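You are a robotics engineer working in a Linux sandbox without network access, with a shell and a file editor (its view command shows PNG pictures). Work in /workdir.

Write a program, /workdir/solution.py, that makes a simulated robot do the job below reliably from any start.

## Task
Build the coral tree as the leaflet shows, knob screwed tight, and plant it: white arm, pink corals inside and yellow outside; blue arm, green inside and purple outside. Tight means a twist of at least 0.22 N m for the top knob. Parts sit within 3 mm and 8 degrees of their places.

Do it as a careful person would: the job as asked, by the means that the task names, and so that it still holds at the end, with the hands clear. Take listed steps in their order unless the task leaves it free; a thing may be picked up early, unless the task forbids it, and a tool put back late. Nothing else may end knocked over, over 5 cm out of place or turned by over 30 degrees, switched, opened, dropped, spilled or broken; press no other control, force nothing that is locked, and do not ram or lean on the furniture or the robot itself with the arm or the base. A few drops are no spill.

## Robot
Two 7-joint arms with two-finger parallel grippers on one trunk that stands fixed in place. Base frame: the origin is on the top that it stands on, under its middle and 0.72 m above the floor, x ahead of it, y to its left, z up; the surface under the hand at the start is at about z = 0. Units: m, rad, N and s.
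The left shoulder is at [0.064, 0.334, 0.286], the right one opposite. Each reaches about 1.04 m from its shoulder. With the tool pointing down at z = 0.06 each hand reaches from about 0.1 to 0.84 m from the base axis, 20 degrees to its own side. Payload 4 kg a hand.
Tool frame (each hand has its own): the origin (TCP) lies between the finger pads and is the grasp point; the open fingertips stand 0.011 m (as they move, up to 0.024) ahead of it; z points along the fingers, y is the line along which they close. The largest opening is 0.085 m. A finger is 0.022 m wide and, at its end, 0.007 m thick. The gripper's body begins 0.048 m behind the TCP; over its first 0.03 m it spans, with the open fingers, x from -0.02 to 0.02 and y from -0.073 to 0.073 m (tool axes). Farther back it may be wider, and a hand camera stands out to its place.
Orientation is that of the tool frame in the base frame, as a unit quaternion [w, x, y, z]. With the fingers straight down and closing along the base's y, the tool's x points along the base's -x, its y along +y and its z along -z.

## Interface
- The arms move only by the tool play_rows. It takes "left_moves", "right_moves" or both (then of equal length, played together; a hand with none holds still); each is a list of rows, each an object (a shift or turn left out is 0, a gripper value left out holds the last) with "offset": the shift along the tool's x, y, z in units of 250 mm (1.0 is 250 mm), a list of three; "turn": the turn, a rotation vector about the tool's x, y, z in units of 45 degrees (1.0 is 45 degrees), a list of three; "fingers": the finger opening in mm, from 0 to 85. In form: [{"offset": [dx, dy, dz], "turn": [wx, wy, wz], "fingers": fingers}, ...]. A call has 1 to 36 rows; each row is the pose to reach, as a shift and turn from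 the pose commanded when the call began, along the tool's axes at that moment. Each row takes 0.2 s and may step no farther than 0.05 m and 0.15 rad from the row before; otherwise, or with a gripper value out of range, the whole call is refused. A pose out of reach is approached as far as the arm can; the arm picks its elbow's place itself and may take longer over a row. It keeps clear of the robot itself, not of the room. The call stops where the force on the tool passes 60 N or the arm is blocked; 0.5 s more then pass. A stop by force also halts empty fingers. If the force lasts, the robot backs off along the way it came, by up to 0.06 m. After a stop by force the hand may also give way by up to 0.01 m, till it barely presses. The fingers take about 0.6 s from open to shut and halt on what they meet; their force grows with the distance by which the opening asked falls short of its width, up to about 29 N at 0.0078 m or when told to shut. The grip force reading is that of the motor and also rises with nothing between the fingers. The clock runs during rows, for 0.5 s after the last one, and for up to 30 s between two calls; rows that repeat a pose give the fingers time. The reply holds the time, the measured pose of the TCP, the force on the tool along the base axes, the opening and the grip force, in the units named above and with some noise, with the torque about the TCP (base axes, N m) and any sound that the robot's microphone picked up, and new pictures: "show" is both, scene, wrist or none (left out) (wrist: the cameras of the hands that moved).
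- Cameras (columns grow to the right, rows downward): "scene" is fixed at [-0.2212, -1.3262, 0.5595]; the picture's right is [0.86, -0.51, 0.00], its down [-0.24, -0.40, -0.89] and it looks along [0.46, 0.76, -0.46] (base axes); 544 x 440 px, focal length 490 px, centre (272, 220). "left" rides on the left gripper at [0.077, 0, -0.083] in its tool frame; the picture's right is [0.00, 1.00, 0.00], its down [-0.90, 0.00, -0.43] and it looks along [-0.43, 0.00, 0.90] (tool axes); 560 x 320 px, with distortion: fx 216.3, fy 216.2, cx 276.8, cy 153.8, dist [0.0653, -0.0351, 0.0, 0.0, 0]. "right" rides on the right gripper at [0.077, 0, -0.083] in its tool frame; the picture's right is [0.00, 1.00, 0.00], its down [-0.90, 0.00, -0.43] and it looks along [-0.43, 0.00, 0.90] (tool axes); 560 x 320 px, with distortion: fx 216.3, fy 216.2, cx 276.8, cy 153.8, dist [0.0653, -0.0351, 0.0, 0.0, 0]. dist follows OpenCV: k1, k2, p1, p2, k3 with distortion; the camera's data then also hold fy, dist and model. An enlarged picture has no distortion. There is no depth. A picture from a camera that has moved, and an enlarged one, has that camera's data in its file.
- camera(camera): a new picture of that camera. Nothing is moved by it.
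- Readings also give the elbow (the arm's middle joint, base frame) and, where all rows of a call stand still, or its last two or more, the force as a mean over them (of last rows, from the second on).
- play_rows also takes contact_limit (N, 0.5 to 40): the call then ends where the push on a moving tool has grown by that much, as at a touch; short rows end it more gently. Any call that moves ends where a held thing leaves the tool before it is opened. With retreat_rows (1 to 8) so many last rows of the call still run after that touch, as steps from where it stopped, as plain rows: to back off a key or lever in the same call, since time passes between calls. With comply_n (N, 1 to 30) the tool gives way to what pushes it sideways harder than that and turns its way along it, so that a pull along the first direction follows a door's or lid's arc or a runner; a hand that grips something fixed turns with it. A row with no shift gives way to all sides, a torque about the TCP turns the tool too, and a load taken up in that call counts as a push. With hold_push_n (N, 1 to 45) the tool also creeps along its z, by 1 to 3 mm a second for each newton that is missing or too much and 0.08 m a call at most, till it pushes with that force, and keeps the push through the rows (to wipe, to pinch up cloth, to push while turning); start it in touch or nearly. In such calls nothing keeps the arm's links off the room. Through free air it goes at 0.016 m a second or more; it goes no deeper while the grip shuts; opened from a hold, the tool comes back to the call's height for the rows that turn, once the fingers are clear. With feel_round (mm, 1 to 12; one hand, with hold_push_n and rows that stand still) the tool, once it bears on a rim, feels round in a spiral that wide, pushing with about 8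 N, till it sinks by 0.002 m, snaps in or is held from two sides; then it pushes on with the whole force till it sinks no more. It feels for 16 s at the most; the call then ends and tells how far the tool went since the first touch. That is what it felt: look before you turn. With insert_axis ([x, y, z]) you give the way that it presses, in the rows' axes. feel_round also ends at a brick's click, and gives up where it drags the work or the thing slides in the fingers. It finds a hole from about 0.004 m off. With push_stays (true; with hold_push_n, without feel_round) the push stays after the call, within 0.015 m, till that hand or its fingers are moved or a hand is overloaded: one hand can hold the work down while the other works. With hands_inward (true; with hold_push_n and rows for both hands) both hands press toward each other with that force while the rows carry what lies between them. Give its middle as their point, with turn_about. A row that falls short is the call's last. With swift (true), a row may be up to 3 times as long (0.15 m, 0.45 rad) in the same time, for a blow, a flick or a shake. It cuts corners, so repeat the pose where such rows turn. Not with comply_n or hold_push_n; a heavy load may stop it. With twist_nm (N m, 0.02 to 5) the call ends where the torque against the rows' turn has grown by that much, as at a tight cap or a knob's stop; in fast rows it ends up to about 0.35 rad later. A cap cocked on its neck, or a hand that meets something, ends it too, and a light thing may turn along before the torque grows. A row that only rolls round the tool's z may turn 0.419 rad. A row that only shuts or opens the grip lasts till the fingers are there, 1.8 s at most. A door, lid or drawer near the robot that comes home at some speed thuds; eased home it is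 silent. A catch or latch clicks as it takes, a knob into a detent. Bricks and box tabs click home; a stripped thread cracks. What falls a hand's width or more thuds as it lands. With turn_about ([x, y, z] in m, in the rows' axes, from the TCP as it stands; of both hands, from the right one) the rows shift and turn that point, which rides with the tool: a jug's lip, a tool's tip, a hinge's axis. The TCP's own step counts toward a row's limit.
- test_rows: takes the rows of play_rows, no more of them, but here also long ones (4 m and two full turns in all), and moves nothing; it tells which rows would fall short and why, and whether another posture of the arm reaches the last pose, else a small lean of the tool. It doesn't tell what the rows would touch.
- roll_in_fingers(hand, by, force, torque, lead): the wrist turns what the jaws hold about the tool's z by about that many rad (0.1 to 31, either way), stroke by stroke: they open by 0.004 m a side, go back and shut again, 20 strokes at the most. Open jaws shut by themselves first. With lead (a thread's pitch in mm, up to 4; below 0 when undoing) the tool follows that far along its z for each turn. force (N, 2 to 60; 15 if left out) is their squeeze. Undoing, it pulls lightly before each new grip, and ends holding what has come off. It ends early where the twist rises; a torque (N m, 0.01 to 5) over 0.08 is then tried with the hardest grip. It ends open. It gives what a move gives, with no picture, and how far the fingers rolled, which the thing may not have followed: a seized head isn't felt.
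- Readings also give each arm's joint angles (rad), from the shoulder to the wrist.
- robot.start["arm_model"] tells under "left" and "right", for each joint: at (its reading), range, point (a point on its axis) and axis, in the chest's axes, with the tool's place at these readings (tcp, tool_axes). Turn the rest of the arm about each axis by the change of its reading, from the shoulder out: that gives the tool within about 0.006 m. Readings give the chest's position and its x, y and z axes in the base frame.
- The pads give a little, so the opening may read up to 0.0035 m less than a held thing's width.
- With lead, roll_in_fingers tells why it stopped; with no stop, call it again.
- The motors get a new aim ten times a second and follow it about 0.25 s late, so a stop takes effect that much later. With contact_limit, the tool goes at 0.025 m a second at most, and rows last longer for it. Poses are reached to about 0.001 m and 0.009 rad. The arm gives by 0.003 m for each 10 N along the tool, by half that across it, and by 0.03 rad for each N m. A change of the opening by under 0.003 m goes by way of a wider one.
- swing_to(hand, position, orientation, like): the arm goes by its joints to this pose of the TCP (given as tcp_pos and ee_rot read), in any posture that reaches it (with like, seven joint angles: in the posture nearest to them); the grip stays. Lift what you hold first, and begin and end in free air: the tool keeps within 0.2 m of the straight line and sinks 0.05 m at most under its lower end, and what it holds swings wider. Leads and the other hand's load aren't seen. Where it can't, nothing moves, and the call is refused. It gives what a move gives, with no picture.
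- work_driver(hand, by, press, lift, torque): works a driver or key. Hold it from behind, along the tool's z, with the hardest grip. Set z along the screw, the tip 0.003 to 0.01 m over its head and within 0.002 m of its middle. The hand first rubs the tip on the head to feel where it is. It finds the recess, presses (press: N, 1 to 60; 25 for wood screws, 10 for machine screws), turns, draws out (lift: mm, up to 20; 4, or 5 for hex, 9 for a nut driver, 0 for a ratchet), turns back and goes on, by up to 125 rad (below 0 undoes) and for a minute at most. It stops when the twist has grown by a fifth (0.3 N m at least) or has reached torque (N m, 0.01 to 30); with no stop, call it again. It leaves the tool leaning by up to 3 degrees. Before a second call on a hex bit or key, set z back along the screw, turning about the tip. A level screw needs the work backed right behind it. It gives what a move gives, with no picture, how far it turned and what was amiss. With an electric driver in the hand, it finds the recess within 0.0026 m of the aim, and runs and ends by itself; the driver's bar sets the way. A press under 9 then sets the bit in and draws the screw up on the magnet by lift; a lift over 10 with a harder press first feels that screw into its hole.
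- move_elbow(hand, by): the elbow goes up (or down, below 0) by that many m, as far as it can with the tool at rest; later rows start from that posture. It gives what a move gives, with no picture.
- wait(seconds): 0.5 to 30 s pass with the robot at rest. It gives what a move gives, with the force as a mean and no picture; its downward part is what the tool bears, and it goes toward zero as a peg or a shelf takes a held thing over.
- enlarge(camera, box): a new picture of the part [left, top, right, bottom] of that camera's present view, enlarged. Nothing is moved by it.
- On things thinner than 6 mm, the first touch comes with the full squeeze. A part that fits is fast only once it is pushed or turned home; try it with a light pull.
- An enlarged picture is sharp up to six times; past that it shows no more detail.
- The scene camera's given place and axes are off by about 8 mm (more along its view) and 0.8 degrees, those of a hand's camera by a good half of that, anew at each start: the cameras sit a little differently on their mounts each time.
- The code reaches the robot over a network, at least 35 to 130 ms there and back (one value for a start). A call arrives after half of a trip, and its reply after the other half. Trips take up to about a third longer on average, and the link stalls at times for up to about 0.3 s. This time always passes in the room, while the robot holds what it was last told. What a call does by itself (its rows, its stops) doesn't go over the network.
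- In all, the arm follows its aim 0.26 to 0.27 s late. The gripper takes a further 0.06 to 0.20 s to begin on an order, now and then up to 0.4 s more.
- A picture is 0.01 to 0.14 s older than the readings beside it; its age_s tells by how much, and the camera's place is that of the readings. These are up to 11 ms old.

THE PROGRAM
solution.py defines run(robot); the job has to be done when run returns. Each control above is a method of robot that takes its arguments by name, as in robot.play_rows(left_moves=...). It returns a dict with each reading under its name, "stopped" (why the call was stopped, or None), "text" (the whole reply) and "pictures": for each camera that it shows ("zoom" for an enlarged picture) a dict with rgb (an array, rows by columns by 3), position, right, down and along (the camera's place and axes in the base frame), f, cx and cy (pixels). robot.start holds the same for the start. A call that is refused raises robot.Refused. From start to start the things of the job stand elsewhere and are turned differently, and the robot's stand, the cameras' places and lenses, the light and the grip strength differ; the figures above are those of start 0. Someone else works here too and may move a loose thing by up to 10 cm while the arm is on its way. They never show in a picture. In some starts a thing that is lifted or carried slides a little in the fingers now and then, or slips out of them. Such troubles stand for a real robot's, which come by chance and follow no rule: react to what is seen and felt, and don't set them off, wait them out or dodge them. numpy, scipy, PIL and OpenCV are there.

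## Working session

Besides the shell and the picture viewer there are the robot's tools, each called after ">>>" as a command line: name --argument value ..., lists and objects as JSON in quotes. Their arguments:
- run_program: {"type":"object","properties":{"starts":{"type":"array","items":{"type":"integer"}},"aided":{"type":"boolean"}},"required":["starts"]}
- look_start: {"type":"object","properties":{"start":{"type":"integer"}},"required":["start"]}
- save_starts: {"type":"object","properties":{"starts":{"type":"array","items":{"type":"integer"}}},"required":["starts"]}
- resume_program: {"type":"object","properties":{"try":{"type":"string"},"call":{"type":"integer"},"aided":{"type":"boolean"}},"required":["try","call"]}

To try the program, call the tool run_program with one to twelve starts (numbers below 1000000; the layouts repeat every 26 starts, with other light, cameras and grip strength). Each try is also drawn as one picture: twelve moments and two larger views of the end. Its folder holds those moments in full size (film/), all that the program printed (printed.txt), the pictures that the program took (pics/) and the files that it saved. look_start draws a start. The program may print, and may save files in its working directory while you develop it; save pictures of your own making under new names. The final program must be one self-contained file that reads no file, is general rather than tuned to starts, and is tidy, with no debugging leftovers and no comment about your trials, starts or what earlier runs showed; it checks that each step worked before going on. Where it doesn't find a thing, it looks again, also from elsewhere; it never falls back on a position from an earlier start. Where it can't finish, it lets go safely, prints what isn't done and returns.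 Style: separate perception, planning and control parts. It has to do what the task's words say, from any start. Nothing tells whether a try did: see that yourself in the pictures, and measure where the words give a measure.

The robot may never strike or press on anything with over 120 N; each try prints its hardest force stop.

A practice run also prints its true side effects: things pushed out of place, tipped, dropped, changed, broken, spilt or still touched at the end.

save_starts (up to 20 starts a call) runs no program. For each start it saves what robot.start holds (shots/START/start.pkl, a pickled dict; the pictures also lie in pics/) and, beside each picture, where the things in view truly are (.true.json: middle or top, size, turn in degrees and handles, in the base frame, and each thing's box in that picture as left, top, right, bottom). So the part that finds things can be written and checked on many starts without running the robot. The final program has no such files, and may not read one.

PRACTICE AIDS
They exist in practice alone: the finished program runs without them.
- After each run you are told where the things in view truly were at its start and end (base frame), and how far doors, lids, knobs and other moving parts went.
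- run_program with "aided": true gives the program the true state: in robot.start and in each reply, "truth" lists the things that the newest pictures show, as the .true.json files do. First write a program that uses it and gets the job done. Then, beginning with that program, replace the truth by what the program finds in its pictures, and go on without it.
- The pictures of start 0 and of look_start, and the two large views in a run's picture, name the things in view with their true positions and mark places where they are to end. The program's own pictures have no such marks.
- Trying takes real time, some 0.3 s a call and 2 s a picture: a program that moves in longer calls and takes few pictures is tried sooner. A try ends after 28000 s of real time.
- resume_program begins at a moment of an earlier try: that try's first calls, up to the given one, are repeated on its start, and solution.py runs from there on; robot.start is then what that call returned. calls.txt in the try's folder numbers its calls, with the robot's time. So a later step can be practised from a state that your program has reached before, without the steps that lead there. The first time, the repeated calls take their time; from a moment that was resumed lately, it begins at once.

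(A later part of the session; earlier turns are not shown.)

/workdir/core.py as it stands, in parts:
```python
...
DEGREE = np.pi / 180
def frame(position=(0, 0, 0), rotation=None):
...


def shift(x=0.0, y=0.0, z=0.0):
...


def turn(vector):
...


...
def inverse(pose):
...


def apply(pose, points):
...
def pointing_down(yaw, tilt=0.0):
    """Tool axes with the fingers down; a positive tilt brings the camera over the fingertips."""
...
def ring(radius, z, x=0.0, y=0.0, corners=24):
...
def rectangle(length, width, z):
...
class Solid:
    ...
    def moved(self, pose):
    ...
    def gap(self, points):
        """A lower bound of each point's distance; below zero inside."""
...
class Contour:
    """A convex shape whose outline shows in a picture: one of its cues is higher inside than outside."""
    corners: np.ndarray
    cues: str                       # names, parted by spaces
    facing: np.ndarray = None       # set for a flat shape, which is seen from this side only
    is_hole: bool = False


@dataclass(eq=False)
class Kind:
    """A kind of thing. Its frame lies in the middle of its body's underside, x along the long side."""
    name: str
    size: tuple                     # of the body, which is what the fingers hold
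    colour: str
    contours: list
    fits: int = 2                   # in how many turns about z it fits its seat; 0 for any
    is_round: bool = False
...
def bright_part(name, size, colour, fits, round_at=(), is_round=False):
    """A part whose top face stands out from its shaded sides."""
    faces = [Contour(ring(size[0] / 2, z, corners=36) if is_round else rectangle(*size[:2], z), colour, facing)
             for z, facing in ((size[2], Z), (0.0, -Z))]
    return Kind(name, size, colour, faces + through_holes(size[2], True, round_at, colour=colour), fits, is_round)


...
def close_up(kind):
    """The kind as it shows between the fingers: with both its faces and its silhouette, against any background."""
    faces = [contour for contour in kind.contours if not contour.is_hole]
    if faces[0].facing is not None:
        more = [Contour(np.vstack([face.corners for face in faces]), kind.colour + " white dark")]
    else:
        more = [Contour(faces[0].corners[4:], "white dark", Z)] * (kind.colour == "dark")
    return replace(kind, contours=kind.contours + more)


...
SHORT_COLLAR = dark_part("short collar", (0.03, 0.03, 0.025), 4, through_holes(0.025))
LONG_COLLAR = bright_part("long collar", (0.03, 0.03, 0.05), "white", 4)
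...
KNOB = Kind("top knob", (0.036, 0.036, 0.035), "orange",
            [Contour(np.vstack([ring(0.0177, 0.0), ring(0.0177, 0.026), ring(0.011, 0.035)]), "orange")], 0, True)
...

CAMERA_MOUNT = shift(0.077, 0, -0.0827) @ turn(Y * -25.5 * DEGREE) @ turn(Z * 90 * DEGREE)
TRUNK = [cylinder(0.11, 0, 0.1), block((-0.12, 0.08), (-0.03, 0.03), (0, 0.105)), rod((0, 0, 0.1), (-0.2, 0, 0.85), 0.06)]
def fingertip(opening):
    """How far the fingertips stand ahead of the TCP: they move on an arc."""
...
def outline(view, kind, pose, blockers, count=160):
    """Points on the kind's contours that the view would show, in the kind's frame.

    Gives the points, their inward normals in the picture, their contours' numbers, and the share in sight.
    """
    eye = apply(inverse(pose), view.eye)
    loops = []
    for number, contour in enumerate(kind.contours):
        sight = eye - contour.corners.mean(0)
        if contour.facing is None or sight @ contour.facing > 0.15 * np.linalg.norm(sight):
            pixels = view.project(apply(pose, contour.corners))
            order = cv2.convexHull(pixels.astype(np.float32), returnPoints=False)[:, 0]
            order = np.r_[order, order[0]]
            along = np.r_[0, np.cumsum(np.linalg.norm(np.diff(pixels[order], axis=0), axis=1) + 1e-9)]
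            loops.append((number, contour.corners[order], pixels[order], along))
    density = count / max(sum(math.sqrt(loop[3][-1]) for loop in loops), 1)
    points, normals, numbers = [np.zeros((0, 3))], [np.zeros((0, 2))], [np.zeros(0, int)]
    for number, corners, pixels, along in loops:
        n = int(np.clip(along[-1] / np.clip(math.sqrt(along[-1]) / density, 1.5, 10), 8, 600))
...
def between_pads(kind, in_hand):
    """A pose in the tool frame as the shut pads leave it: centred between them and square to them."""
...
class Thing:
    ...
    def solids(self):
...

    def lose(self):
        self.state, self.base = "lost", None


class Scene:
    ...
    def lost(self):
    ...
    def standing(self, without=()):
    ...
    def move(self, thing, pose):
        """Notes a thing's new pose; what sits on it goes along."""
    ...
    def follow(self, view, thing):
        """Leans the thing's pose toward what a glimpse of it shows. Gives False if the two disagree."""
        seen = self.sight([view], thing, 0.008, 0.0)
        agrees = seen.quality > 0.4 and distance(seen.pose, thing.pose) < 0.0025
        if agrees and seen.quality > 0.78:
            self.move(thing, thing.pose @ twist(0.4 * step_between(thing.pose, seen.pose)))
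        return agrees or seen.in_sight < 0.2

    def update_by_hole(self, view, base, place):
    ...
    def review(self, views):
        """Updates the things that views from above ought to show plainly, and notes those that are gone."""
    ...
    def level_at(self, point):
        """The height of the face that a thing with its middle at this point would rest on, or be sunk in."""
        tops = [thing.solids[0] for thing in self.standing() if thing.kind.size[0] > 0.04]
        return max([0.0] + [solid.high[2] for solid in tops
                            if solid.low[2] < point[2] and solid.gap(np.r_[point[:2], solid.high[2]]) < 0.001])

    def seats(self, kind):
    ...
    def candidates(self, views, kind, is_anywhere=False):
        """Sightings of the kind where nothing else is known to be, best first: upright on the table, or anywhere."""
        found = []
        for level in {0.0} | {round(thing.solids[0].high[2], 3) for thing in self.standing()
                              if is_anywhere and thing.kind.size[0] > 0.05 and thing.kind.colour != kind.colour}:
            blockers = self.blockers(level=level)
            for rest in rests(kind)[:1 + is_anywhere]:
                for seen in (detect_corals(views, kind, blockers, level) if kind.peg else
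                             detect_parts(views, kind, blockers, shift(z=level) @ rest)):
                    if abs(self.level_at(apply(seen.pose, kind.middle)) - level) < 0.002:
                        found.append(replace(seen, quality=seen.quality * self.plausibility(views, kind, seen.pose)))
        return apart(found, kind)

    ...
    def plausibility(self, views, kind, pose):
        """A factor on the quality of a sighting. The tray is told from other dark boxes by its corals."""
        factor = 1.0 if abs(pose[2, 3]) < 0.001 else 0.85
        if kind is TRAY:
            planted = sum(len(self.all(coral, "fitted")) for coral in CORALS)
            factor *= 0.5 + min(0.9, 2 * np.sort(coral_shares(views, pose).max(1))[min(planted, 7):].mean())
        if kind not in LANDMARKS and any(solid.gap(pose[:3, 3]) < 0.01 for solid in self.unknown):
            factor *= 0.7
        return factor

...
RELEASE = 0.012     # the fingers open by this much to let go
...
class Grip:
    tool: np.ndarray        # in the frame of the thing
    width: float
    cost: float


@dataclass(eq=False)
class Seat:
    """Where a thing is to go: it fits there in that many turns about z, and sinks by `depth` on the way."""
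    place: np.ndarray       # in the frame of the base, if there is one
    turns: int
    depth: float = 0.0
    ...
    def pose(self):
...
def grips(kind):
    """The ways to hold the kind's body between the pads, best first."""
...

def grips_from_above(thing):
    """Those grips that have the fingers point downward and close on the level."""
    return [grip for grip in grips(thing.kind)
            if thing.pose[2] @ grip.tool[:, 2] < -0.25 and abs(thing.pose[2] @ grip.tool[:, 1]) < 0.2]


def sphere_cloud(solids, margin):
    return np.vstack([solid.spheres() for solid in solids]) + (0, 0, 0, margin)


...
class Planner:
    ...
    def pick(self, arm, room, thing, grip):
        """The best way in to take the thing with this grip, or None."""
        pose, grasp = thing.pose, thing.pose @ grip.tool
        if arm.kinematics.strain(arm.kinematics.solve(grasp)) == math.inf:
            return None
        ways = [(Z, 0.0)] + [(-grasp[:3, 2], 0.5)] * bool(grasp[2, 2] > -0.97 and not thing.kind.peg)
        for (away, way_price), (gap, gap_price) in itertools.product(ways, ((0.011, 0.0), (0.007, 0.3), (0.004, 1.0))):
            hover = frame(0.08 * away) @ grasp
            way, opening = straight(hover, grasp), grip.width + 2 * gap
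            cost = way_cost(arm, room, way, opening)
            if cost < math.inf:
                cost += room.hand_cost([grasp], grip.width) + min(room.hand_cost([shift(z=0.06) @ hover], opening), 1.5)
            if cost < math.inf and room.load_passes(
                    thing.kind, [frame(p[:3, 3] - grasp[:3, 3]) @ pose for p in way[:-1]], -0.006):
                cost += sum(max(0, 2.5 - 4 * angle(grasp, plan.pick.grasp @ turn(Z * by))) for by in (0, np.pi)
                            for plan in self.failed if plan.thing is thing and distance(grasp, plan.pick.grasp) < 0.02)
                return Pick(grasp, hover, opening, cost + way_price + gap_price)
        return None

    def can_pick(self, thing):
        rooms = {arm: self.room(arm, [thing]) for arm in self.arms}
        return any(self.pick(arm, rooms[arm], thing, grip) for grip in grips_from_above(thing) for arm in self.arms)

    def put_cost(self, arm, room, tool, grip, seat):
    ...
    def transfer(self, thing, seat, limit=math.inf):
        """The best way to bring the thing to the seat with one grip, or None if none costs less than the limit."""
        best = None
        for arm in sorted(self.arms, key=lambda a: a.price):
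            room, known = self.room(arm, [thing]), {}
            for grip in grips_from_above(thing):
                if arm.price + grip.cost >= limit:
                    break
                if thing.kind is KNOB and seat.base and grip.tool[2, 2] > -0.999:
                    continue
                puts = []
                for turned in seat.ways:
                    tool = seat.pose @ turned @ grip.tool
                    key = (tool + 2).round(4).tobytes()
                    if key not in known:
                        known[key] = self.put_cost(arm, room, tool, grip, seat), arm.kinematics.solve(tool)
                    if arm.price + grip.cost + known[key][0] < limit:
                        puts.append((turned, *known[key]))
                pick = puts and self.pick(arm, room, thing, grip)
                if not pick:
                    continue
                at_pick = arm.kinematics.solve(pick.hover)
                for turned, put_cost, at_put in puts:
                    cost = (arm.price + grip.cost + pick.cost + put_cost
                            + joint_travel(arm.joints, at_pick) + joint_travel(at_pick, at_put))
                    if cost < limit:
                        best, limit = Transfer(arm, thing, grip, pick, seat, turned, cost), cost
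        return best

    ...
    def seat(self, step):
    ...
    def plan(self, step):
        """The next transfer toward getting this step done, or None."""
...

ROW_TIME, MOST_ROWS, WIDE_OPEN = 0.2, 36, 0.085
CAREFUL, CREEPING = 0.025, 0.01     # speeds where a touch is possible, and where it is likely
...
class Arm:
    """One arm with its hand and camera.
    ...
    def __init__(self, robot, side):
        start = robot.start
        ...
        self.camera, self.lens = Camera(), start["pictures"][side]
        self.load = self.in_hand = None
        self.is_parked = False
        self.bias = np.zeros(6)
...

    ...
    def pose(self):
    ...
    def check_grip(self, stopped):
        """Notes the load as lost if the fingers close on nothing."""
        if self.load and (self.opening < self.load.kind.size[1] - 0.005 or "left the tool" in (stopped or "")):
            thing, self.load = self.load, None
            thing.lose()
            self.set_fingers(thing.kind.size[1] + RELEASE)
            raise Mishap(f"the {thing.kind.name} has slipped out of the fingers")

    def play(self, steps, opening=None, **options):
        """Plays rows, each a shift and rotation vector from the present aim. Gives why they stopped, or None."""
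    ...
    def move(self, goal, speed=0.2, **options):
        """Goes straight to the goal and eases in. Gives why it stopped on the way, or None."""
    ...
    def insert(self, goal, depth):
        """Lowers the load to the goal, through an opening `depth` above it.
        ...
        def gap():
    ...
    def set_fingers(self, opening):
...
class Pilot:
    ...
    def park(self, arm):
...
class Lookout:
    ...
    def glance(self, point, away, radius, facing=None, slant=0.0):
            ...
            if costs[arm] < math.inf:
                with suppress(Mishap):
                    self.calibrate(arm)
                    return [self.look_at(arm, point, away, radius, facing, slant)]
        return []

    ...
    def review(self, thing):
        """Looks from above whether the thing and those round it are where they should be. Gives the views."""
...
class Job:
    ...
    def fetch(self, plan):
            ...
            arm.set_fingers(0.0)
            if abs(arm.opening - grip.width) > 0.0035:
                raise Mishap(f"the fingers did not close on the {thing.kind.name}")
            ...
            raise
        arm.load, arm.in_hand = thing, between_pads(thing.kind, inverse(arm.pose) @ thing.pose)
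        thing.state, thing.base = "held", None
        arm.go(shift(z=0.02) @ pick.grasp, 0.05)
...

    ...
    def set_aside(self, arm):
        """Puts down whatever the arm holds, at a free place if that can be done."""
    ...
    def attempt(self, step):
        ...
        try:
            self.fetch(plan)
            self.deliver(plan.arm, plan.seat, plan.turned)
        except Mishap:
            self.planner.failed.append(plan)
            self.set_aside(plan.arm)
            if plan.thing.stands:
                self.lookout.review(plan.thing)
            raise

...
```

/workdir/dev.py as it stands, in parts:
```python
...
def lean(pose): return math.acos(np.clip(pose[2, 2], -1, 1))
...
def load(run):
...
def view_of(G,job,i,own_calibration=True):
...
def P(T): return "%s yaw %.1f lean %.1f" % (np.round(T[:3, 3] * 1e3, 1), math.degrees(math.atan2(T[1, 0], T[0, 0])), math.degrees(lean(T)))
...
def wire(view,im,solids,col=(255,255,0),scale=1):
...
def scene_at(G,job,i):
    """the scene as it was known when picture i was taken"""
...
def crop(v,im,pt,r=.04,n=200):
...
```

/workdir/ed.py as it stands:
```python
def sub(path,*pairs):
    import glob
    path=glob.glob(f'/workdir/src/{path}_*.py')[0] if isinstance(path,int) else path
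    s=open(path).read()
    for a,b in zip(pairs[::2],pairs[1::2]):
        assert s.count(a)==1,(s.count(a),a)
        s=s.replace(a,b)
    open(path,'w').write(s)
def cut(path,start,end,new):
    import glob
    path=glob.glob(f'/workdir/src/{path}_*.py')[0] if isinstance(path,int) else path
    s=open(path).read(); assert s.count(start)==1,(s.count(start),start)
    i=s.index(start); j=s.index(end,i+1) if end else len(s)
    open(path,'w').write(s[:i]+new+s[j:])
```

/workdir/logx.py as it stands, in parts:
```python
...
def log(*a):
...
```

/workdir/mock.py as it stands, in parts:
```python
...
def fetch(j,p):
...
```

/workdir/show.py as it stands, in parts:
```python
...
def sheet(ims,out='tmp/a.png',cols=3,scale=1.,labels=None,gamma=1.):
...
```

View /workdir/tmp/a.png

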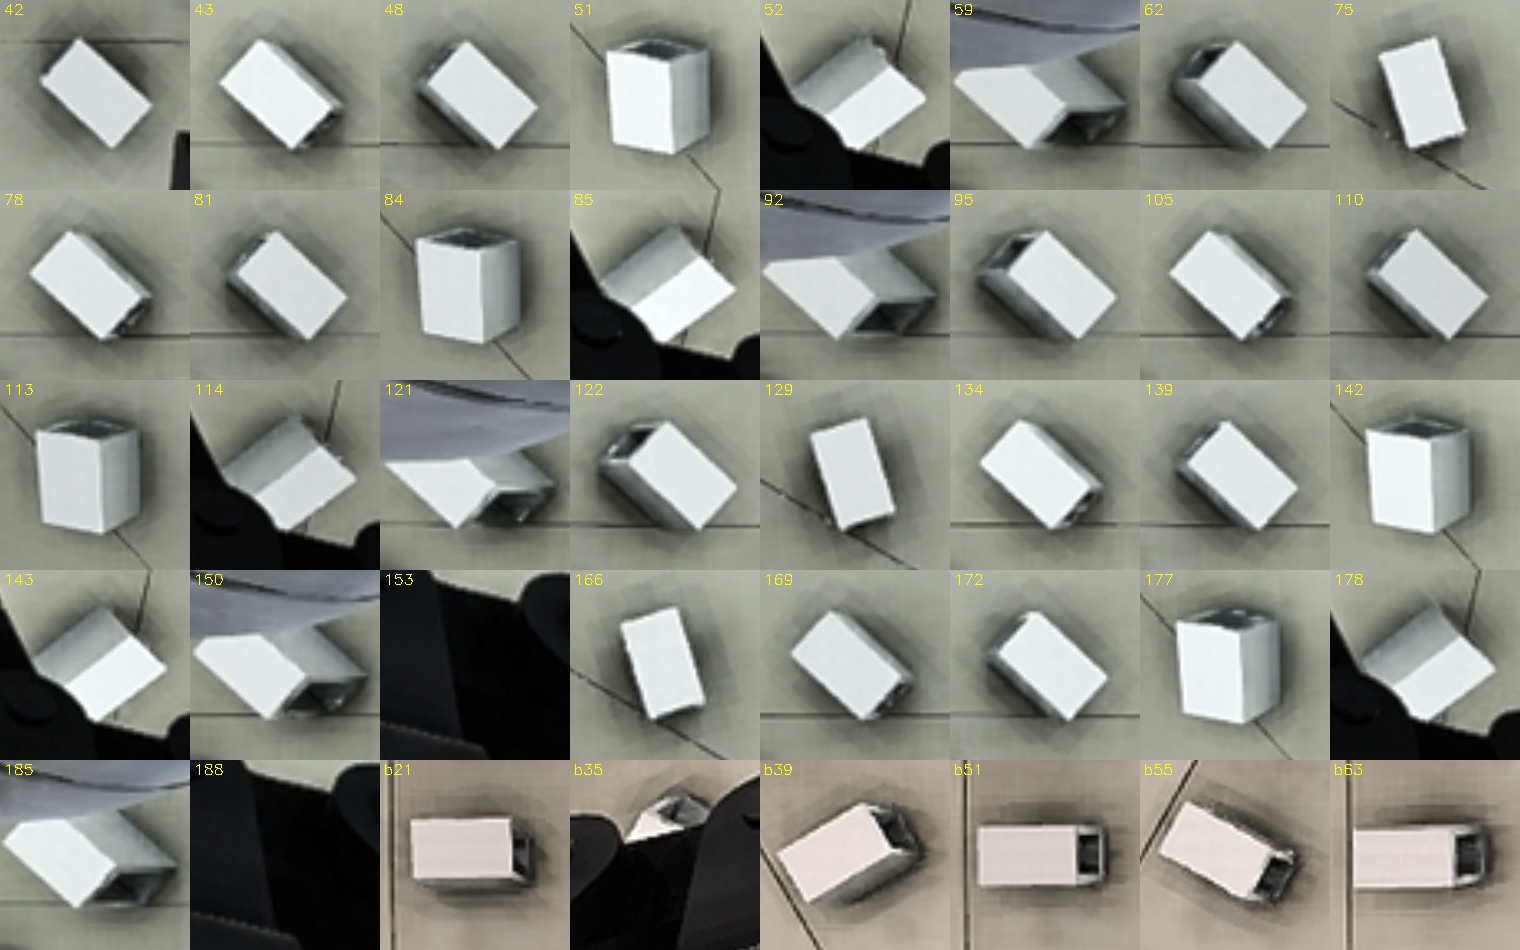

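```bash
cd /workdir && cat > tmp/e2.py <<'EOF'
import sys; sys.path.insert(0,'/workdir')
from ed import *
cut(2,'    """A part whose top face stands','    return Kind(name, size, colour, faces','''    """A part whose upper face stands out from its shaded sides."""
    corners = np.vstack([ring(size[0] / 2, z, corners=36) if is_round else rectangle(*size[:2], z) for z in (size[2], 0.0)])
    faces = [Contour(corners[(corners - corners.mean(0)) @ facing > 0], colour, facing)
             for facing in (Z, -Z) + (X, -X, Y, -Y) * (not is_round)]
''')
sub(3,'''    for number, contour in enumerate(kind.contours):
        sight = eye - contour.corners.mean(0)
        if contour.facing is None or sight @ contour.facing > 0.15 * np.linalg.norm(sight):
''','''    for number, contour in enumerate(kind.contours):
        if contour.shows(eye, pose[2, :3]):
''')
sub(2,'''    is_hole: bool = False
''','''    is_hole: bool = False

    def shows(self, eye, up):
        """Whether it shows to that eye. A face does so only if it is lit from above."""
        if self.facing is None:
            return True
        if not self.is_hole and up @ self.facing < 0.5:
            return False
        sight = eye - self.corners.mean(0)
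        return sight @ self.facing > 0.15 * np.linalg.norm(sight)
''','with both its faces and its silhouette','by its top as well as its silhouette')
sub(4,'seen.in_sight < 0.2\n','seen.in_sight < 0.3\n')
sub(7,'''        try:
            self.fetch(plan)
            self.deliver''','''        touched = [plan.thing]
        try:
            self.fetch(plan)
            touched.insert(0, plan.seat.base)
            self.deliver''','''            if plan.thing.stands:
                self.lookout.review(plan.thing)
''','''            for thing in touched:
                if thing and thing.stands:
                    self.lookout.review(thing)
''','''            with suppress(Mishap):
                self.pilot.park(arm)
''','''            with suppress(Mishap):
                self.set_aside(arm)
                self.pilot.park(arm)
''')
EOF
python tmp/e2.py && python build.py logx.py && cat > t36.py <<'EOF'
from dev import *
def fmt(r): return [(round(float(x.quality),2),P(x.pose)) for x in r[:3]]
G,job=load('023_start16')
for i in (42,43,48,51,52,59,62,75):
    v=scene_at(G,job,i); t=time.time(); r=job.scene.candidates([v],LONG_COLLAR,True)
    print(i,[(round(float(x.quality),2),apply(x.pose,LONG_COLLAR.middle)*1e3,round(math.degrees(math.atan2(x.pose[1,2],x.pose[0,2])))) for x in r[:3]],'%.1f'%(time.time()-t))
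EOF
python t36.py; python t26.py | grep -A2 -E "collar|knob|tag" | cut -c1-230; cat t30.py; cat mock.py
```

```text
42 [(0.84, array([ 117.03, -653.03,   15.  ]), -132), (0.43, array([ 208.26, -851.63,   27.  ]), -8), (0.33, array([ 281.8 , -862.72,   27.  ]), 175)] 3.7
43 [(0.66, array([ 116.62, -652.27,   15.  ]), -133), (0.37, array([-110.35, -284.1 ,   25.  ]), 0), (0.31, array([237.64, -59.39,  15.  ]), -3)] 3.4
48 [(0.83, array([ 117.06, -652.88,   15.  ]), -132), (0.39, array([-110.2 , -450.71,   25.  ]), 0), (0.21, array([  165.91, -1200.21,    15.  ]), 0)] 3.6
51 [(0.7, array([ 117.26, -652.81,   15.  ]), 48)] 3.2
52 [] 3.1
59 [(0.59, array([ 116.72, -651.97,   15.  ]), -132), (0.29, array([ 117.95, -635.84,   15.  ]), -47), (0.26, array([-109.42,  230.01,   25.  ]), 0)] 3.0
62 [(0.73, array([ 117.24, -652.61,   15.  ]), -133), (0.43, array([ 207.13, -872.24,   27.  ]), -10), (0.4, array([-109.37, -552.92,   25.  ]), 0)] 3.2
75 [(0.84, array([ 117.12, -652.36,   15.  ]), -133), (0.44, array([ 208.63, -851.3 ,   27.  ]), 175), (0.37, array([-107.73, -347.67,   25.  ]), 0)] 3.7
0 12 top knob None
   wide [(0.99, '[ 457.9 -243.3    0. ] yaw 5.3 lean 0.0'), (0.4, '[321.3 221.5   0. ] yaw -16.3 lean 0.0')]
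   close [(0.86, '[ 458.  -243.8    0. ] yaw 12.5 lean 0.0')] 2.3s
0 17 long collar ([0.499, -0.899, 0.025], 0)
   wide [(0.84, '[ 499.4 -898.7    0. ] yaw 30.6 lean 0.0'), (0.35, '[  572.3 -1016.5     0. ] yaw 1.2 lean 0.0'), (0.29, '[  419.1 -1387.6    15. ] yaw -1.6 lean 90.0')]
   close [(0.92, '[ 499.2 -899.     0. ] yaw 30.1 lean 0.0'), (0.54, '[ 406.6 -926.9   27. ] yaw 174.3 lean 90.0'), (0.39, '[ 368.3 -867.1   15. ] yaw 0.3 lean 90.0')] 8.6s
0 22 long collar ([0.1, -0.773, 0.025], 0)
   wide [(0.93, '[ 100.2 -772.8    0. ] yaw 77.9 lean 0.0'), (0.42, '[  93.5 -894.1   27. ] yaw -5.9 lean 90.0'), (0.37, '[ 297.2 -914.    27. ] yaw 176.7 lean 90.0')]
   close [(0.95, '[  99.7 -773.     0. ] yaw 77.4 lean 0.0')] 8.0s
0 27 short collar ([0.175, -0.693, 0.013], 0)
   wide [(0.75, '[ 175.6 -693.2    0. ] yaw 91.2 lean 0.0'), (0.41, '[ 327.6 -656.9   15. ] yaw 90.7 lean 90.0')]
   close [(0.93, '[ 174.9 -693.     0. ] yaw 91.4 lean 0.0'), (0.31, '[ 145.5 -693.3   15. ] yaw 0.2 lean 90.0')] 5.2s
0 32 number tag ([0.078, -0.653, 0.004], 0)
   wide [(0.97, '[  78.2 -652.6    0. ] yaw 56.5 lean 0.0')]
   close [(0.94, '[  77.7 -652.8    0. ] yaw 56.4 lean 0.0')] 2.8s
--
3 12 top knob None
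   wide [(0.99, '[296.9  98.8   0. ] yaw 24.2 lean 0.0')]
   close [(0.91, '[297.1  98.7   0. ] yaw -9.4 lean 0.0')] 2.0s
3 17 long collar ([0.185, -0.053, 0.025], 0)
   wide [(0.98, '[184.6 -52.9   0. ] yaw 58.8 lean 0.0'), (0.36, '[213.7 331.7  15. ] yaw 2.6 lean 90.0'), (0.34, '[244.  333.6  15. ] yaw -0.2 lean 90.0')]
   close [(0.92, '[184.3 -52.6   0. ] yaw 59.2 lean 0.0'), (0.29, '[254.2  -8.   15. ] yaw 90.0 lean 90.0')] 10.3s
3 22 long collar ([0.185, -0.053, 0.025], 0)
   wide [(0.7, '[ 32.  192.2  15. ] yaw 0.6 lean 90.0'), (0.42, '[295.7 336.9  15. ] yaw 0.1 lean 90.0'), (0.37, '[245.4 336.9  15. ] yaw 0.3 lean 90.0')]
   close [(0.29, '[254.   -8.1  15. ] yaw 90.1 lean 90.0'), (0.16, '[196.3 -40.1  15. ] yaw -89.2 lean 90.0')] 8.0s
3 27 short collar ([0.205, 0.038, 0.013], 0)
   wide [(0.76, '[205.8  39.1   0. ] yaw 0.4 lean 0.0'), (0.46, '[438.4 136.4   0. ] yaw 78.2 lean 0.0'), (0.45, '[209.8 -50.4   0. ] yaw 89.8 lean 0.0')]
   close [(0.76, '[205.4  38.8   0. ] yaw 1.7 lean 0.0')] 5.1s
3 32 number tag ([0.369, -0.287, 0.004], 0)
   wide [(0.98, '[ 368.8 -287.4    0. ] yaw 5.9 lean 0.0')]
   close [(0.97, '[ 369.1 -287.3    0. ] yaw 6.6 lean 0.0')] 2.5s
from mock import *
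rng=np.random.default_rng(int(sys.argv[1]))
for n in sys.argv[2:]:
  for trial in range(4):
    job=mock(n); sc=job.scene; pl=job.planner
    k=rng.choice([4,6,10,12,14,16,10,12,14,16]); step=STEPS[k]
    for s in STEPS[:k]:
        t=sc.all(s.kind,'loose')[0]; seat=pl.seat(s); t.pose,t.base,t.state=seat.pose,seat.base,'fitted'
    t=sc.all(step.kind,'loose')[0]; a,b=t.middle,pl.seat(step).pose[:3,3]; t.lose()
    while True:
        p=a+(b-a)*rng.uniform()**2+rng.normal(size=3)*.04; p[2]=.014; lv=sc.level_at(p)
        pose=on_table(*p[:2],rng.uniform(0,6.28),lv+t.kind.size[0]/2)@turn(Y*np.pi/2)
        if Room(sc.obstacles()+sc.fixtures,0).slack(load_spheres(t.kind),pose)>-.001: break
    sc.settle(t,pose); OUT.clear(); t0=time.time()
    try: [job.attempt(step) for _ in range(4)]; assert step not in pl.open_steps()
    except Exception as e: OUT.append('FAIL %r'%e); pickle.dump(snap(job),open(f'tmp/fail_{n}_{trial}.pkl','wb'))
    print(n,trial,step.kind.name,(pose[:3,3]*1e3).round(),'dir %.0f'%math.degrees(math.atan2(pose[1,2],pose[0,2])),'cpu %.0f'%(time.time()-t0),' | '.join(OUT),flush=True)
from dev import *
import core
CLOCK=[0]
def _set(a,pose):
    q=a.kinematics.solve(pose,a.joints)
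    assert q is not None and a.kinematics.strain(q)<math.inf,('unreachable',P(pose),q)
    a.reading=a.aim=pose; a.joints=q
def move(a,goal,speed=.2,**k):
    CLOCK[0]+=distance(a.aim,goal)/speed+.7
    for p in straight(a.aim,goal): _set(a,p)
def swing(a,q):
    goal=a.kinematics.forward(q)[2]; CLOCK[0]+=abs(q-a.joints).max()/.32+1; a.joints=q; _set(a,goal); return True
def fingers(a,o): a.opening=o or W[0]
W=[0]
Arm.move=move; Arm.swing=swing; Arm.set_fingers=fingers; Arm.photograph=lambda *a:None
Scene.follow=Scene.update=lambda *a,**k:True
Scene.lacks=lambda *a:False
Scene.is_at_hand=lambda *a:True
Job.check_aim=lambda *a:True
Lookout.review=lambda *a:[]
Lookout.trace=lambda s,t:t.pose
core.locate_held=lambda *a:Sighting(None,0,[])
Arm.screw_tight=lambda *a:True
Lookout.calibrate=lambda j,a:setattr(a.camera,'is_calibrated',True)
f=Job.fetch; OUT=[]
def fetch(j,p):
    W[0]=p.grip.width
    OUT.append("%s%s:%s t%.0f o%.0f g%.0f c%.1f"%(p.thing.kind.name[:3],'' if p.seat.base and p.seat.base.kind is not TRAY else '*RELAY',p.arm.side[0],math.degrees(math.asin(p.grip.tool[2,0])),p.grip.tool[0,3]*1e3,(p.pick.opening-p.grip.width)*500,p.cost))
    return f(j,p)
Job.fetch=fetch
def mock(n):
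    r=FakeRobot(); r.start=pickle.load(open(f'shots/{n}/start.pkl','rb')); job=Job(r); restore(job,pickle.load(open(f'scenes/{n}.pkl','rb')))
    for a in job.arms: swing(a,a.kinematics.solve(job.planner.parking_pose(a))); a.is_parked=a.side=='left'
    job.arms[0].camera.is_calibrated=True; sc=job.scene; sc.span=(); sc.fence()
    if len(sc.leaflet)==2: sc.leaflet.append(block(((sc.leaflet[1].pose@shift(-(1+.1595)/2))[0,3]+.18,2),(-2,2),(0,.33)))
    for a in job.arms: a.camera.gains=1
    return job
if __name__=='__main__':
  for n in sys.argv[1:]:
    job=mock(n); OUT.clear(); CLOCK[0]=0; t=time.time()
    try:
        job.lookout.survey=lambda:None; job.build(); [job.pilot.park(a) for a in job.arms]; assert not job.planner.open_steps()
    except Exception as e:
        import traceback; OUT.append('FAIL %r %s'%(e,[f.name for f in traceback.extract_tb(e.__traceback__)]))
    print(n,'cpu %.0f sim %.0f'%(time.time()-t,CLOCK[0]),' | '.join(OUT))
```

```bash
cd /workdir && cat > tmp/e3.py <<'EOF'
import sys; sys.path.insert(0,'/workdir')
from ed import *
sub(4,'''        for level in {0.0} | {round(thing.solids[0].high[2], 3) for thing in self.standing()
                              if is_anywhere and thing.kind.size[0] > 0.05 and thing.kind.colour != kind.colour}:
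''','''        supports = [thing for thing in self.standing() if is_anywhere and thing.kind.size[0] > 0.05]
        for level in {0.0} | {round(thing.solids[0].high[2], 3) for thing in supports}:
''','''        """A factor on the quality of a sighting. The tray is told from other dark boxes by its corals."""
        factor = 1.0 if abs(pose[2, 3]) < 0.001 else 0.85
''','''        """A factor on the quality of a sighting. The tray is told from other dark boxes by its corals."""
        factor = 1.0 if abs(pose[2, 3]) < 0.001 else 0.85
        if any(thing.kind.colour == kind.colour and thing.lies_under(apply(pose, kind.middle)) for thing in self.standing()):
            factor *= 0.7
''','''        tops = [thing.solids[0] for thing in self.standing() if thing.kind.size[0] > 0.04]
        return max([0.0] + [solid.high[2] for solid in tops
                            if solid.low[2] < point[2] and solid.gap(np.r_[point[:2], solid.high[2]]) < 0.001])
''','''        return max([0.0] + [thing.solids[0].high[2] for thing in self.standing()
                            if thing.kind.size[0] > 0.04 and thing.lies_under(point)])
''','''    def lose(self):''','''    def lies_under(self, point):
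        body = self.solids[0]
        return body.low[2] < point[2] and body.gap(np.r_[point[:2], body.high[2]]) < 0.001

    def lose(self):''')
EOF
python tmp/e3.py && python build.py logx.py && (timeout 550 python t30.py 1 0 3 > tmp/o1.txt & timeout 550 python t30.py 2 5 10 > tmp/o2.txt; wait; cat tmp/o1.txt tmp/o2.txt | cut -c1-260)
```

```text
0 0 green coral [ 240. -535.   26.] dir 152 cpu 1 FAIL Mishap('no hand can bring the green coral to its place')
0 1 purple coral [ 201. -260.   14.] dir 163 cpu 5 pur*RELAY:l t-90 o-12 g7 c11.7 | FAIL AssertionError(('unreachable', '[ 360.3 -320.6  106.6] yaw -91.8 lean 180.0', None))
0 2 purple coral [ 208. -216.   36.] dir 101 cpu 3 pur:r t-48 o-14 g11 c4.0
0 3 short collar [ 336. -804.   15.] dir -165 cpu 0 sho:r t-48 o12 g11 c2.9
3 0 purple coral [313. 132.  14.] dir 165 cpu 5 pur:r t-53 o-14 g4 c5.4
3 1 pink coral [285.  34.  14.] dir 53 cpu 6 pin:l t-48 o-14 g11 c5.2
3 2 purple coral [284.  40.  14.] dir 69 cpu 5 pur:r t62 o-15 g11 c5.6
3 3 green coral [256. 288.  14.] dir 170 cpu 6 gre*RELAY:r t-90 o-12 g11 c9.0 | gre:r t-48 o-14 g11 c3.2
5 0 green coral [ 288. -286.   14.] dir -98 cpu 21 FAIL Mishap('no hand can bring the green coral to its place')
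5 1 pink coral [ 315. -255.   14.] dir -27 cpu 2 FAIL Mishap('no hand can bring the pink coral to its place')
5 2 pink coral [ 327. -308.   14.] dir -174 cpu 2 FAIL Mishap('no hand can bring the pink coral to its place')
5 3 green coral [ 238. -301.   14.] dir -139 cpu 1 FAIL Mishap('no hand can bring the green coral to its place')
10 0 long collar [ 242. -269.   15.] dir 78 cpu 2 FAIL Mishap('no hand can bring the long collar to its place')
10 1 green coral [290. -11.  14.] dir -84 cpu 2 FAIL Mishap('no hand can bring the green coral to its place')
10 2 yellow coral [412. 114.  14.] dir -138 cpu 0 yel:r t-48 o-14 g11 c3.1
10 3 green coral [247.  87.  14.] dir -160 cpu 3 gre:r t-53 o-14 g11 c3.7
```

```bash
cd /workdir && cat t31.py; ls -t tmp/fail_* | head -7; python t31.py $(ls -t tmp/fail_* | head -7)
```

```text
from mock import *
from topview import top
ims=[]
for f in sys.argv[1:]:
    job=mock(f.split('_')[0]); restore(job,pickle.load(open(f'tmp/fail_{f}.pkl','rb'))); sc=job.scene; pl=job.planner
    t=[t for t in sc.things if t.is_toppled][0]; t.state='loose'; ims.append(top(job,t.solids,700)[90:500,100:740]); t0=time.time()
    for a in job.arms:
        room=pl.room(a,[t]); ok=[(round(math.degrees(math.asin(np.clip(g.tool[2,0],-1,1)))),round(p.cost,1)) for g in grips(t.kind) for p in [pl.pick(a,room,t,g)] if p]
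        print(f,a.side,ok,'%.1f'%(time.time()-t0))
sheet(ims,'tmp/a.png',3,1,sys.argv[1:])
tmp/fail_10_1.pkl
tmp/fail_10_0.pkl
tmp/fail_5_3.pkl
tmp/fail_5_2.pkl
tmp/fail_5_1.pkl
tmp/fail_5_0.pkl
tmp/fail_0_1.pklTraceback (most recent call last):
  File "/workdir/t31.py", line 5, in <module>
    job=mock(f.split('_')[0]); restore(job,pickle.load(open(f'tmp/fail_{f}.pkl','rb'))); sc=job.scene; pl=job.planner
  File "/workdir/mock.py", line 32, in mock
    r=FakeRobot(); r.start=pickle.load(open(f'shots/{n}/start.pkl','rb')); job=Job(r); restore(job,pickle.load(open(f'scenes/{n}.pkl','rb')))
                                       ~~~~^^^^^^^^^^^^^^^^^^^^^^^^^^^^^
FileNotFoundError: [Errno 2] No such file or directory: 'shots/tmp/fail/start.pkl'
```

```bash
cd /workdir && sed -i 's/for g in grips(t.kind) for p/for g in grips_from_above(t) for p/' t31.py && python t31.py 10_1 10_0 5_3 5_2 5_1 5_0
```

```text
10_1 right [] 0.1
10_1 left [] 0.1
10_0 right [] 0.0
10_0 left [] 0.1
5_3 right [] 0.0
5_3 left [] 0.0
5_2 right [] 0.0
5_2 left [] 0.1
5_1 right [] 0.0
5_1 left [] 0.0
5_0 right [] 0.0
5_0 left [(-90, np.float64(0.0))] 0.0
```

View /workdir/tmp/a.png

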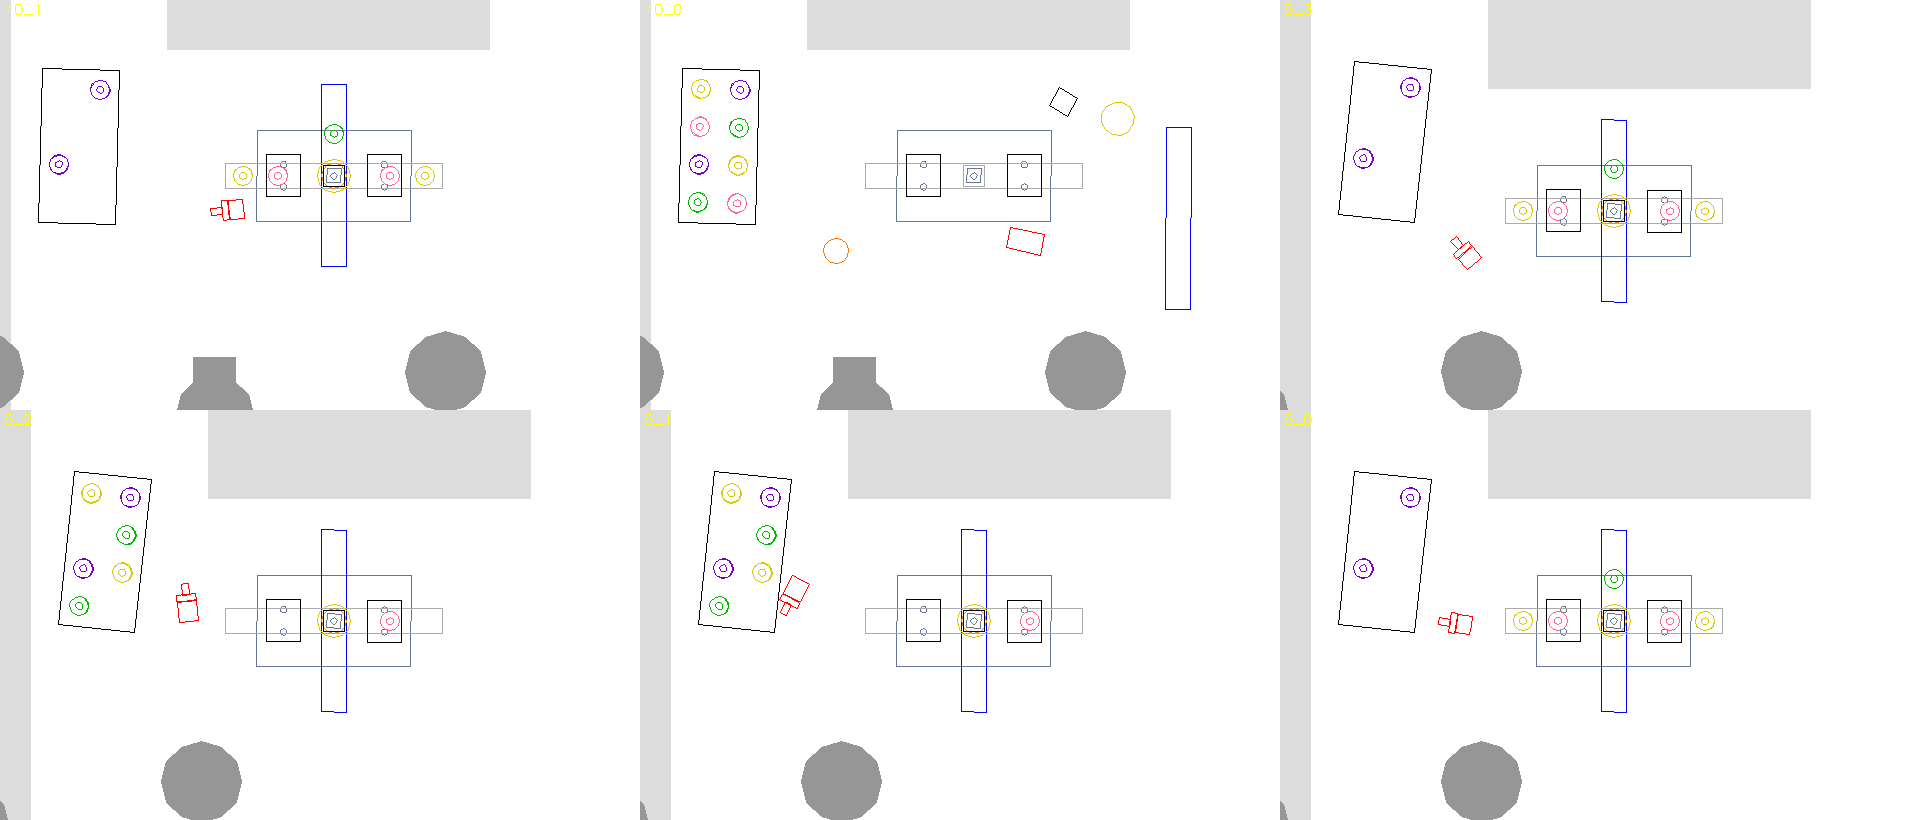

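```bash
cd /workdir && cat > t37.py <<'EOF'
from dev import *
ims=[];lab=[]
for run in ('022_start0','022_start3'):
    G,job=load(run)
    for i in range(36,65,4):
        w=scene_at(G,job,i-1); vs=[view_of(G,job,j) for j in (i,i+1)]; sc=job.scene; t=sc.lost()[0]
        r=sc.candidates(vs,t.kind,True)[:1]; v=vs[0]; im=v.raw.copy()
        for s in r: wire(v,im,[x.moved(s.pose) for x in t.kind.solids[::2]])
        ims.append(crop(v,im,r[0].pose[:3,3] if r else t.middle*(1,1,0),.06,230)); lab.append('%s %d %s %s'%(run[-1],i,t.kind.name[:3],r and '%.2f %.0f'%(r[0].quality,lean(r[0].pose)/DEGREE)))
sheet(ims,'tmp/a.png',8,1,lab)
EOF
python t37.py; grep -h -B3 "DROP" runs/0{1,20,23}*/log.txt | grep -E "DROP" | cut -c1-110
```

```text
 379.8 DROP #166 r [ 330.4 -901.8  106.9] yaw 16.0 lean 158.0 err [ 1.  -0.2 -0.4] F [-0.2 -0.3  0.2] M [-0.04
 295.5 DROP #98 r [ 230.9 -244.1  116.8] yaw 52.8 lean 158.2 err [-0.1  0.3  0.2] F [-0.3 -0.3  0.2] M [ 0.02 
 499.3 DROP #194 r [ 135.2 -630.1  125.1] yaw -134.5 lean 132.2 err [-0.2 -0.7 -0.9] F [0.8 0.  0.8] M [ 0.02 
 380.3 DROP #176 r [ 295.5 -408.7  106.8] yaw -3.3 lean 167.8 err [ 0.   0.  -0.1] F [ 0.1 -0.5  0. ] M [0.02 
```

View /workdir/tmp/a.png

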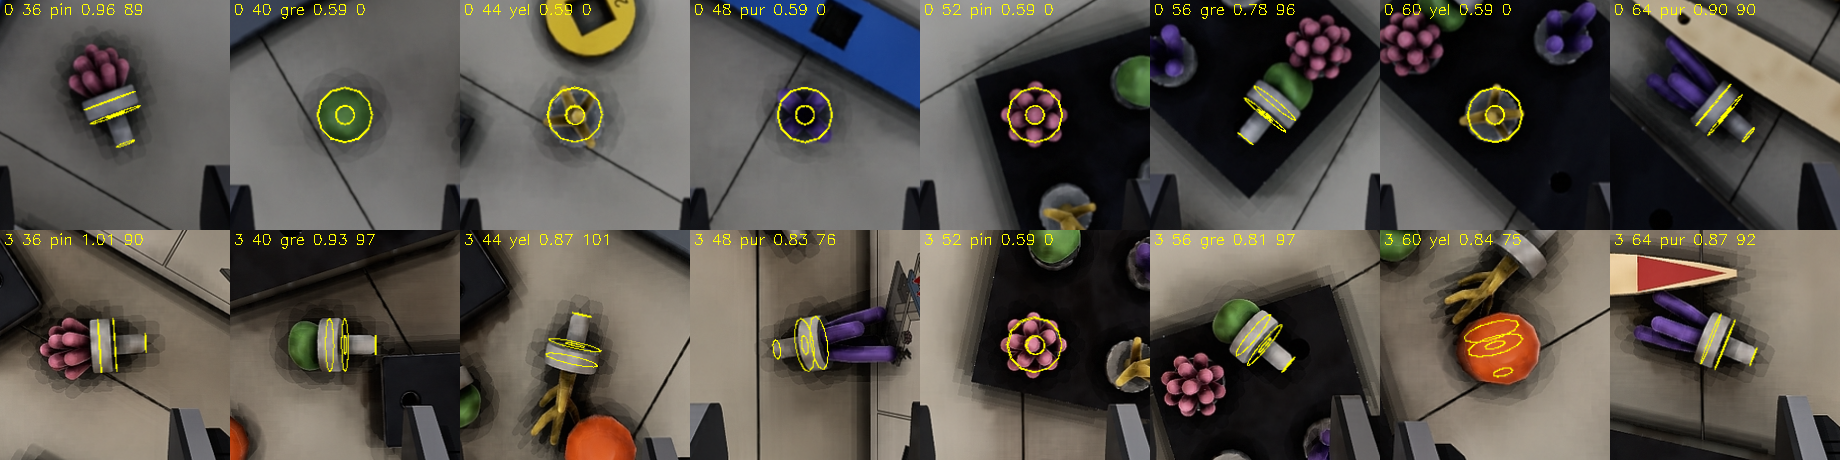

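```bash
cd /workdir && cat > tmp/e4.py <<'EOF'
import sys; sys.path.insert(0,'/workdir')
from ed import *
sub(5,'''    width: float
    cost: float

''','''    width: float
    cost: float
    is_rough: bool = False  # then the thing may turn as the fingers close

    @property
    def least_width(self):
        return 0.006 if self.is_rough else self.width - 0.0035

''','''def sphere_cloud(''','''def rough_grips(thing):
    """Grips in any turn on a thing that lies on its side. They serve only to get it out of a tight place."""
    points = apply(thing.pose, thing.kind.corners)
    middle = points.mean(0)
    for tilt, yaw in itertools.product(np.array([0, 25, -25, 45, -45, 60]) * DEGREE, np.arange(0, 360, 15) * DEGREE):
        tool = frame(middle) @ pointing_down(yaw, tilt)
        across = (points - middle) @ tool[:3, 1]
        past_middle = (middle[2] - thing.solids[0].low[2] - 0.003 - 0.011 * abs(math.sin(tilt))) / math.cos(tilt)
        tool = tool @ shift(0, (across.min() + across.max()) / 2, past_middle - fingertip(thing.kind.size[1]))
        if np.ptp(across) < 0.072:
            yield Grip(inverse(thing.pose) @ tool, np.ptp(across), 6 + 2 * tilt ** 2, is_rough=True)


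def sphere_cloud(''','-0.97 and not thing.kind.peg)','-0.97 and not thing.base)',
'grip.width + 2 * gap\n','min(grip.width + 2 * gap, WIDE_OPEN)\n',
'''        best = None
        for arm in sorted(self.arms, key=lambda a: a.price):
            room, known = self.room(arm, [thing]), {}
            for grip in grips_from_above(thing):
''','''        best = None
        choice = grips_from_above(thing) + list(rough_grips(thing) if seat.rest[2, 2] < 0.7 else ())
        for arm in sorted(self.arms, key=lambda a: a.price):
            room, known = self.room(arm, [thing]), {}
            for grip in choice:
''','''        return any(self.pick(arm, rooms[arm], thing, grip) for grip in grips_from_above(thing) for arm in self.arms)
''','''        choice = grips_from_above(thing) + list(rough_grips(thing) if thing.is_toppled else ())
        return any(self.pick(arm, rooms[arm], thing, grip) for grip in choice for arm in self.arms)
''')
sub(5,'''def grips_from_above(thing):
    """Those grips that have the fingers point downward and close on the level."""
    return [grip for grip in grips(thing.kind)
            if thing.pose[2] @ grip.tool[:, 2] < -0.25 and abs(thing.pose[2] @ grip.tool[:, 1]) < 0.2]


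''','','def sphere_cloud(','''def grips_from_above(thing, may_be_rough):
    """Those grips that have the fingers point downward and close on the level, best first."""
    exact = [grip for grip in grips(thing.kind)
             if thing.pose[2] @ grip.tool[:, 2] < -0.25 and abs(thing.pose[2] @ grip.tool[:, 1]) < 0.2]
    return exact + list(rough_grips(thing) if may_be_rough else ())


def sphere_cloud(''','''        best = None
        choice = grips_from_above(thing) + list(rough_grips(thing) if seat.rest[2, 2] < 0.7 else ())
''','''        best, choice = None, grips_from_above(thing, may_be_rough=seat.rest[2, 2] < 0.7)
''','''        choice = grips_from_above(thing) + list(rough_grips(thing) if thing.is_toppled else ())
''','''        choice = grips_from_above(thing, may_be_rough=thing.is_toppled)
''')
sub(6,'ROW_TIME, MOST_ROWS, WIDE_OPEN = 0.2, 36, 0.085','ROW_TIME, MOST_ROWS = 0.2, 36','self.load = self.in_hand = None','self.load = self.grip = self.in_hand = None',
'self.opening < self.load.kind.size[1] - 0.005','self.opening < self.grip.least_width - 0.0015','self.set_fingers(thing.kind.size[1] + RELEASE)','self.set_fingers(self.grip.width + RELEASE)')
sub(2,'CAMERA_MOUNT = ','WIDE_OPEN = 0.085\nCAMERA_MOUNT = ')
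sub(7,'if abs(arm.opening - grip.width) > 0.0035:','if not grip.least_width < arm.opening < grip.width + 0.0035:',
'''        arm.load, arm.in_hand = thing, between_pads(thing.kind, inverse(arm.pose) @ thing.pose)
''','''        in_hand = inverse(arm.pose) @ thing.pose
        arm.load, arm.grip, arm.in_hand = thing, grip, in_hand if grip.is_rough else between_pads(thing.kind, in_hand)
''')
sub('mock.py','W=[0]\n','''W=[0]
_rise=Arm.rise
def rise(a,by):
    try: _rise(a,by)
    except AssertionError: pass
Arm.rise=rise
''')
EOF
python tmp/e4.py && python build.py logx.py && (timeout 550 python t30.py 1 0 3 > tmp/o1.txt & timeout 550 python t30.py 2 5 10 > tmp/o2.txt; wait; cat tmp/o1.txt tmp/o2.txt | cut -c1-260)
```

```text
0 0 green coral [ 240. -535.   26.] dir 152 cpu 3 FAIL Mishap('no hand can bring the green coral to its place')
0 1 purple coral [ 201. -260.   14.] dir 163 cpu 19 pur*RELAY:l t-90 o-12 g7 c12.2 | pur:l t-48 o-14 g11 c3.8
0 2 purple coral [ 208. -216.   36.] dir 101 cpu 3 pur:r t-48 o-14 g11 c4.0
0 3 short collar [ 336. -804.   15.] dir -165 cpu 0 sho:r t-48 o12 g11 c2.9
3 0 purple coral [313. 132.  14.] dir 165 cpu 14 pur*RELAY:r t-15 o-13 g11 c10.0 | pur:r t-48 o-14 g11 c2.8
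3 1 pink coral [285.  34.  14.] dir 53 cpu 5 pin:l t-48 o-14 g11 c6.0
3 2 purple coral [284.  40.  14.] dir 69 cpu 5 pur:r t62 o-15 g11 c5.6
3 3 green coral [256. 288.  14.] dir 170 cpu 7 gre*RELAY:r t-90 o-12 g11 c9.0 | gre:r t-48 o-14 g11 c3.2
5 0 green coral [ 288. -286.   14.] dir -98 cpu 16 gre*RELAY:r t-34 o-15 g11 c10.6 | gre:r t48 o-14 g11 c3.0
5 1 pink coral [ 315. -255.   14.] dir -27 cpu 32 pin*RELAY:r t-12 o-13 g7 c11.4 | pin:r t-48 o-14 g11 c3.1
5 2 pink coral [ 327. -308.   14.] dir -174 cpu 24 pin*RELAY:r t-51 o-13 g11 c11.0 | pin:r t-53 o-14 g11 c3.3
5 3 green coral [ 238. -301.   14.] dir -139 cpu 20 gre*RELAY:r t-59 o-15 g11 c10.9 | gre:r t-48 o-14 g11 c2.9
10 0 long collar [ 242. -269.   15.] dir 78 cpu 8 lon*RELAY:l t-42 o0 g11 c11.1 | lon:l t90 o-0 g11 c2.8
10 1 green coral [290. -11.  14.] dir -84 cpu 23 gre*RELAY:r t-44 o-15 g11 c13.0 | gre:l t-53 o-14 g11 c5.6
10 2 yellow coral [412. 114.  14.] dir -138 cpu 0 yel:r t-48 o-14 g11 c3.1
10 3 green coral [247.  87.  14.] dir -160 cpu 3 gre:r t-53 o-14 g11 c3.7
```

```bash
cd /workdir && cat > dropc.py <<'EOF'
_f2 = Job.fetch; _DONE = set(); _RNG = []
def _fetch2(j, p):
    _f2(j, p)
    t, arm = p.thing, p.arm
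    if not _RNG: _RNG.append(np.random.default_rng(int(j.scene.things[1].pose[0, 3] * 1e3)))
    rng = _RNG[0]
    if t in _DONE or t.is_toppled: return
    _DONE.add(t)
    if rng.uniform() > (0.6 if t.kind.peg else 0.3 if t.kind in (LONG_COLLAR, KNOB, SHORT_COLLAR) else 0): return
    a = rng.uniform(0, 6.28); side = np.array([math.cos(a), math.sin(a), 0]) * rng.choice([.001, .002, .004])
    if not t.kind.peg:
        arm.move(shift(z=-.02) @ arm.pose @ turn(Y * (.8 if arm.pose[2, 0] < 0 else -.8)))
    start = arm.pose; w = arm.opening
    arm.play([np.r_[side @ start[:3, :3], 0, 0, 0] * k for k in range(1, 5)], w + .012)
    log('!! FORCED', t.kind.name)
    arm.set_fingers(0.0)
Job.fetch = _fetch2
EOF
python build.py logx.py dropc.py
```

```text
(no output)
```

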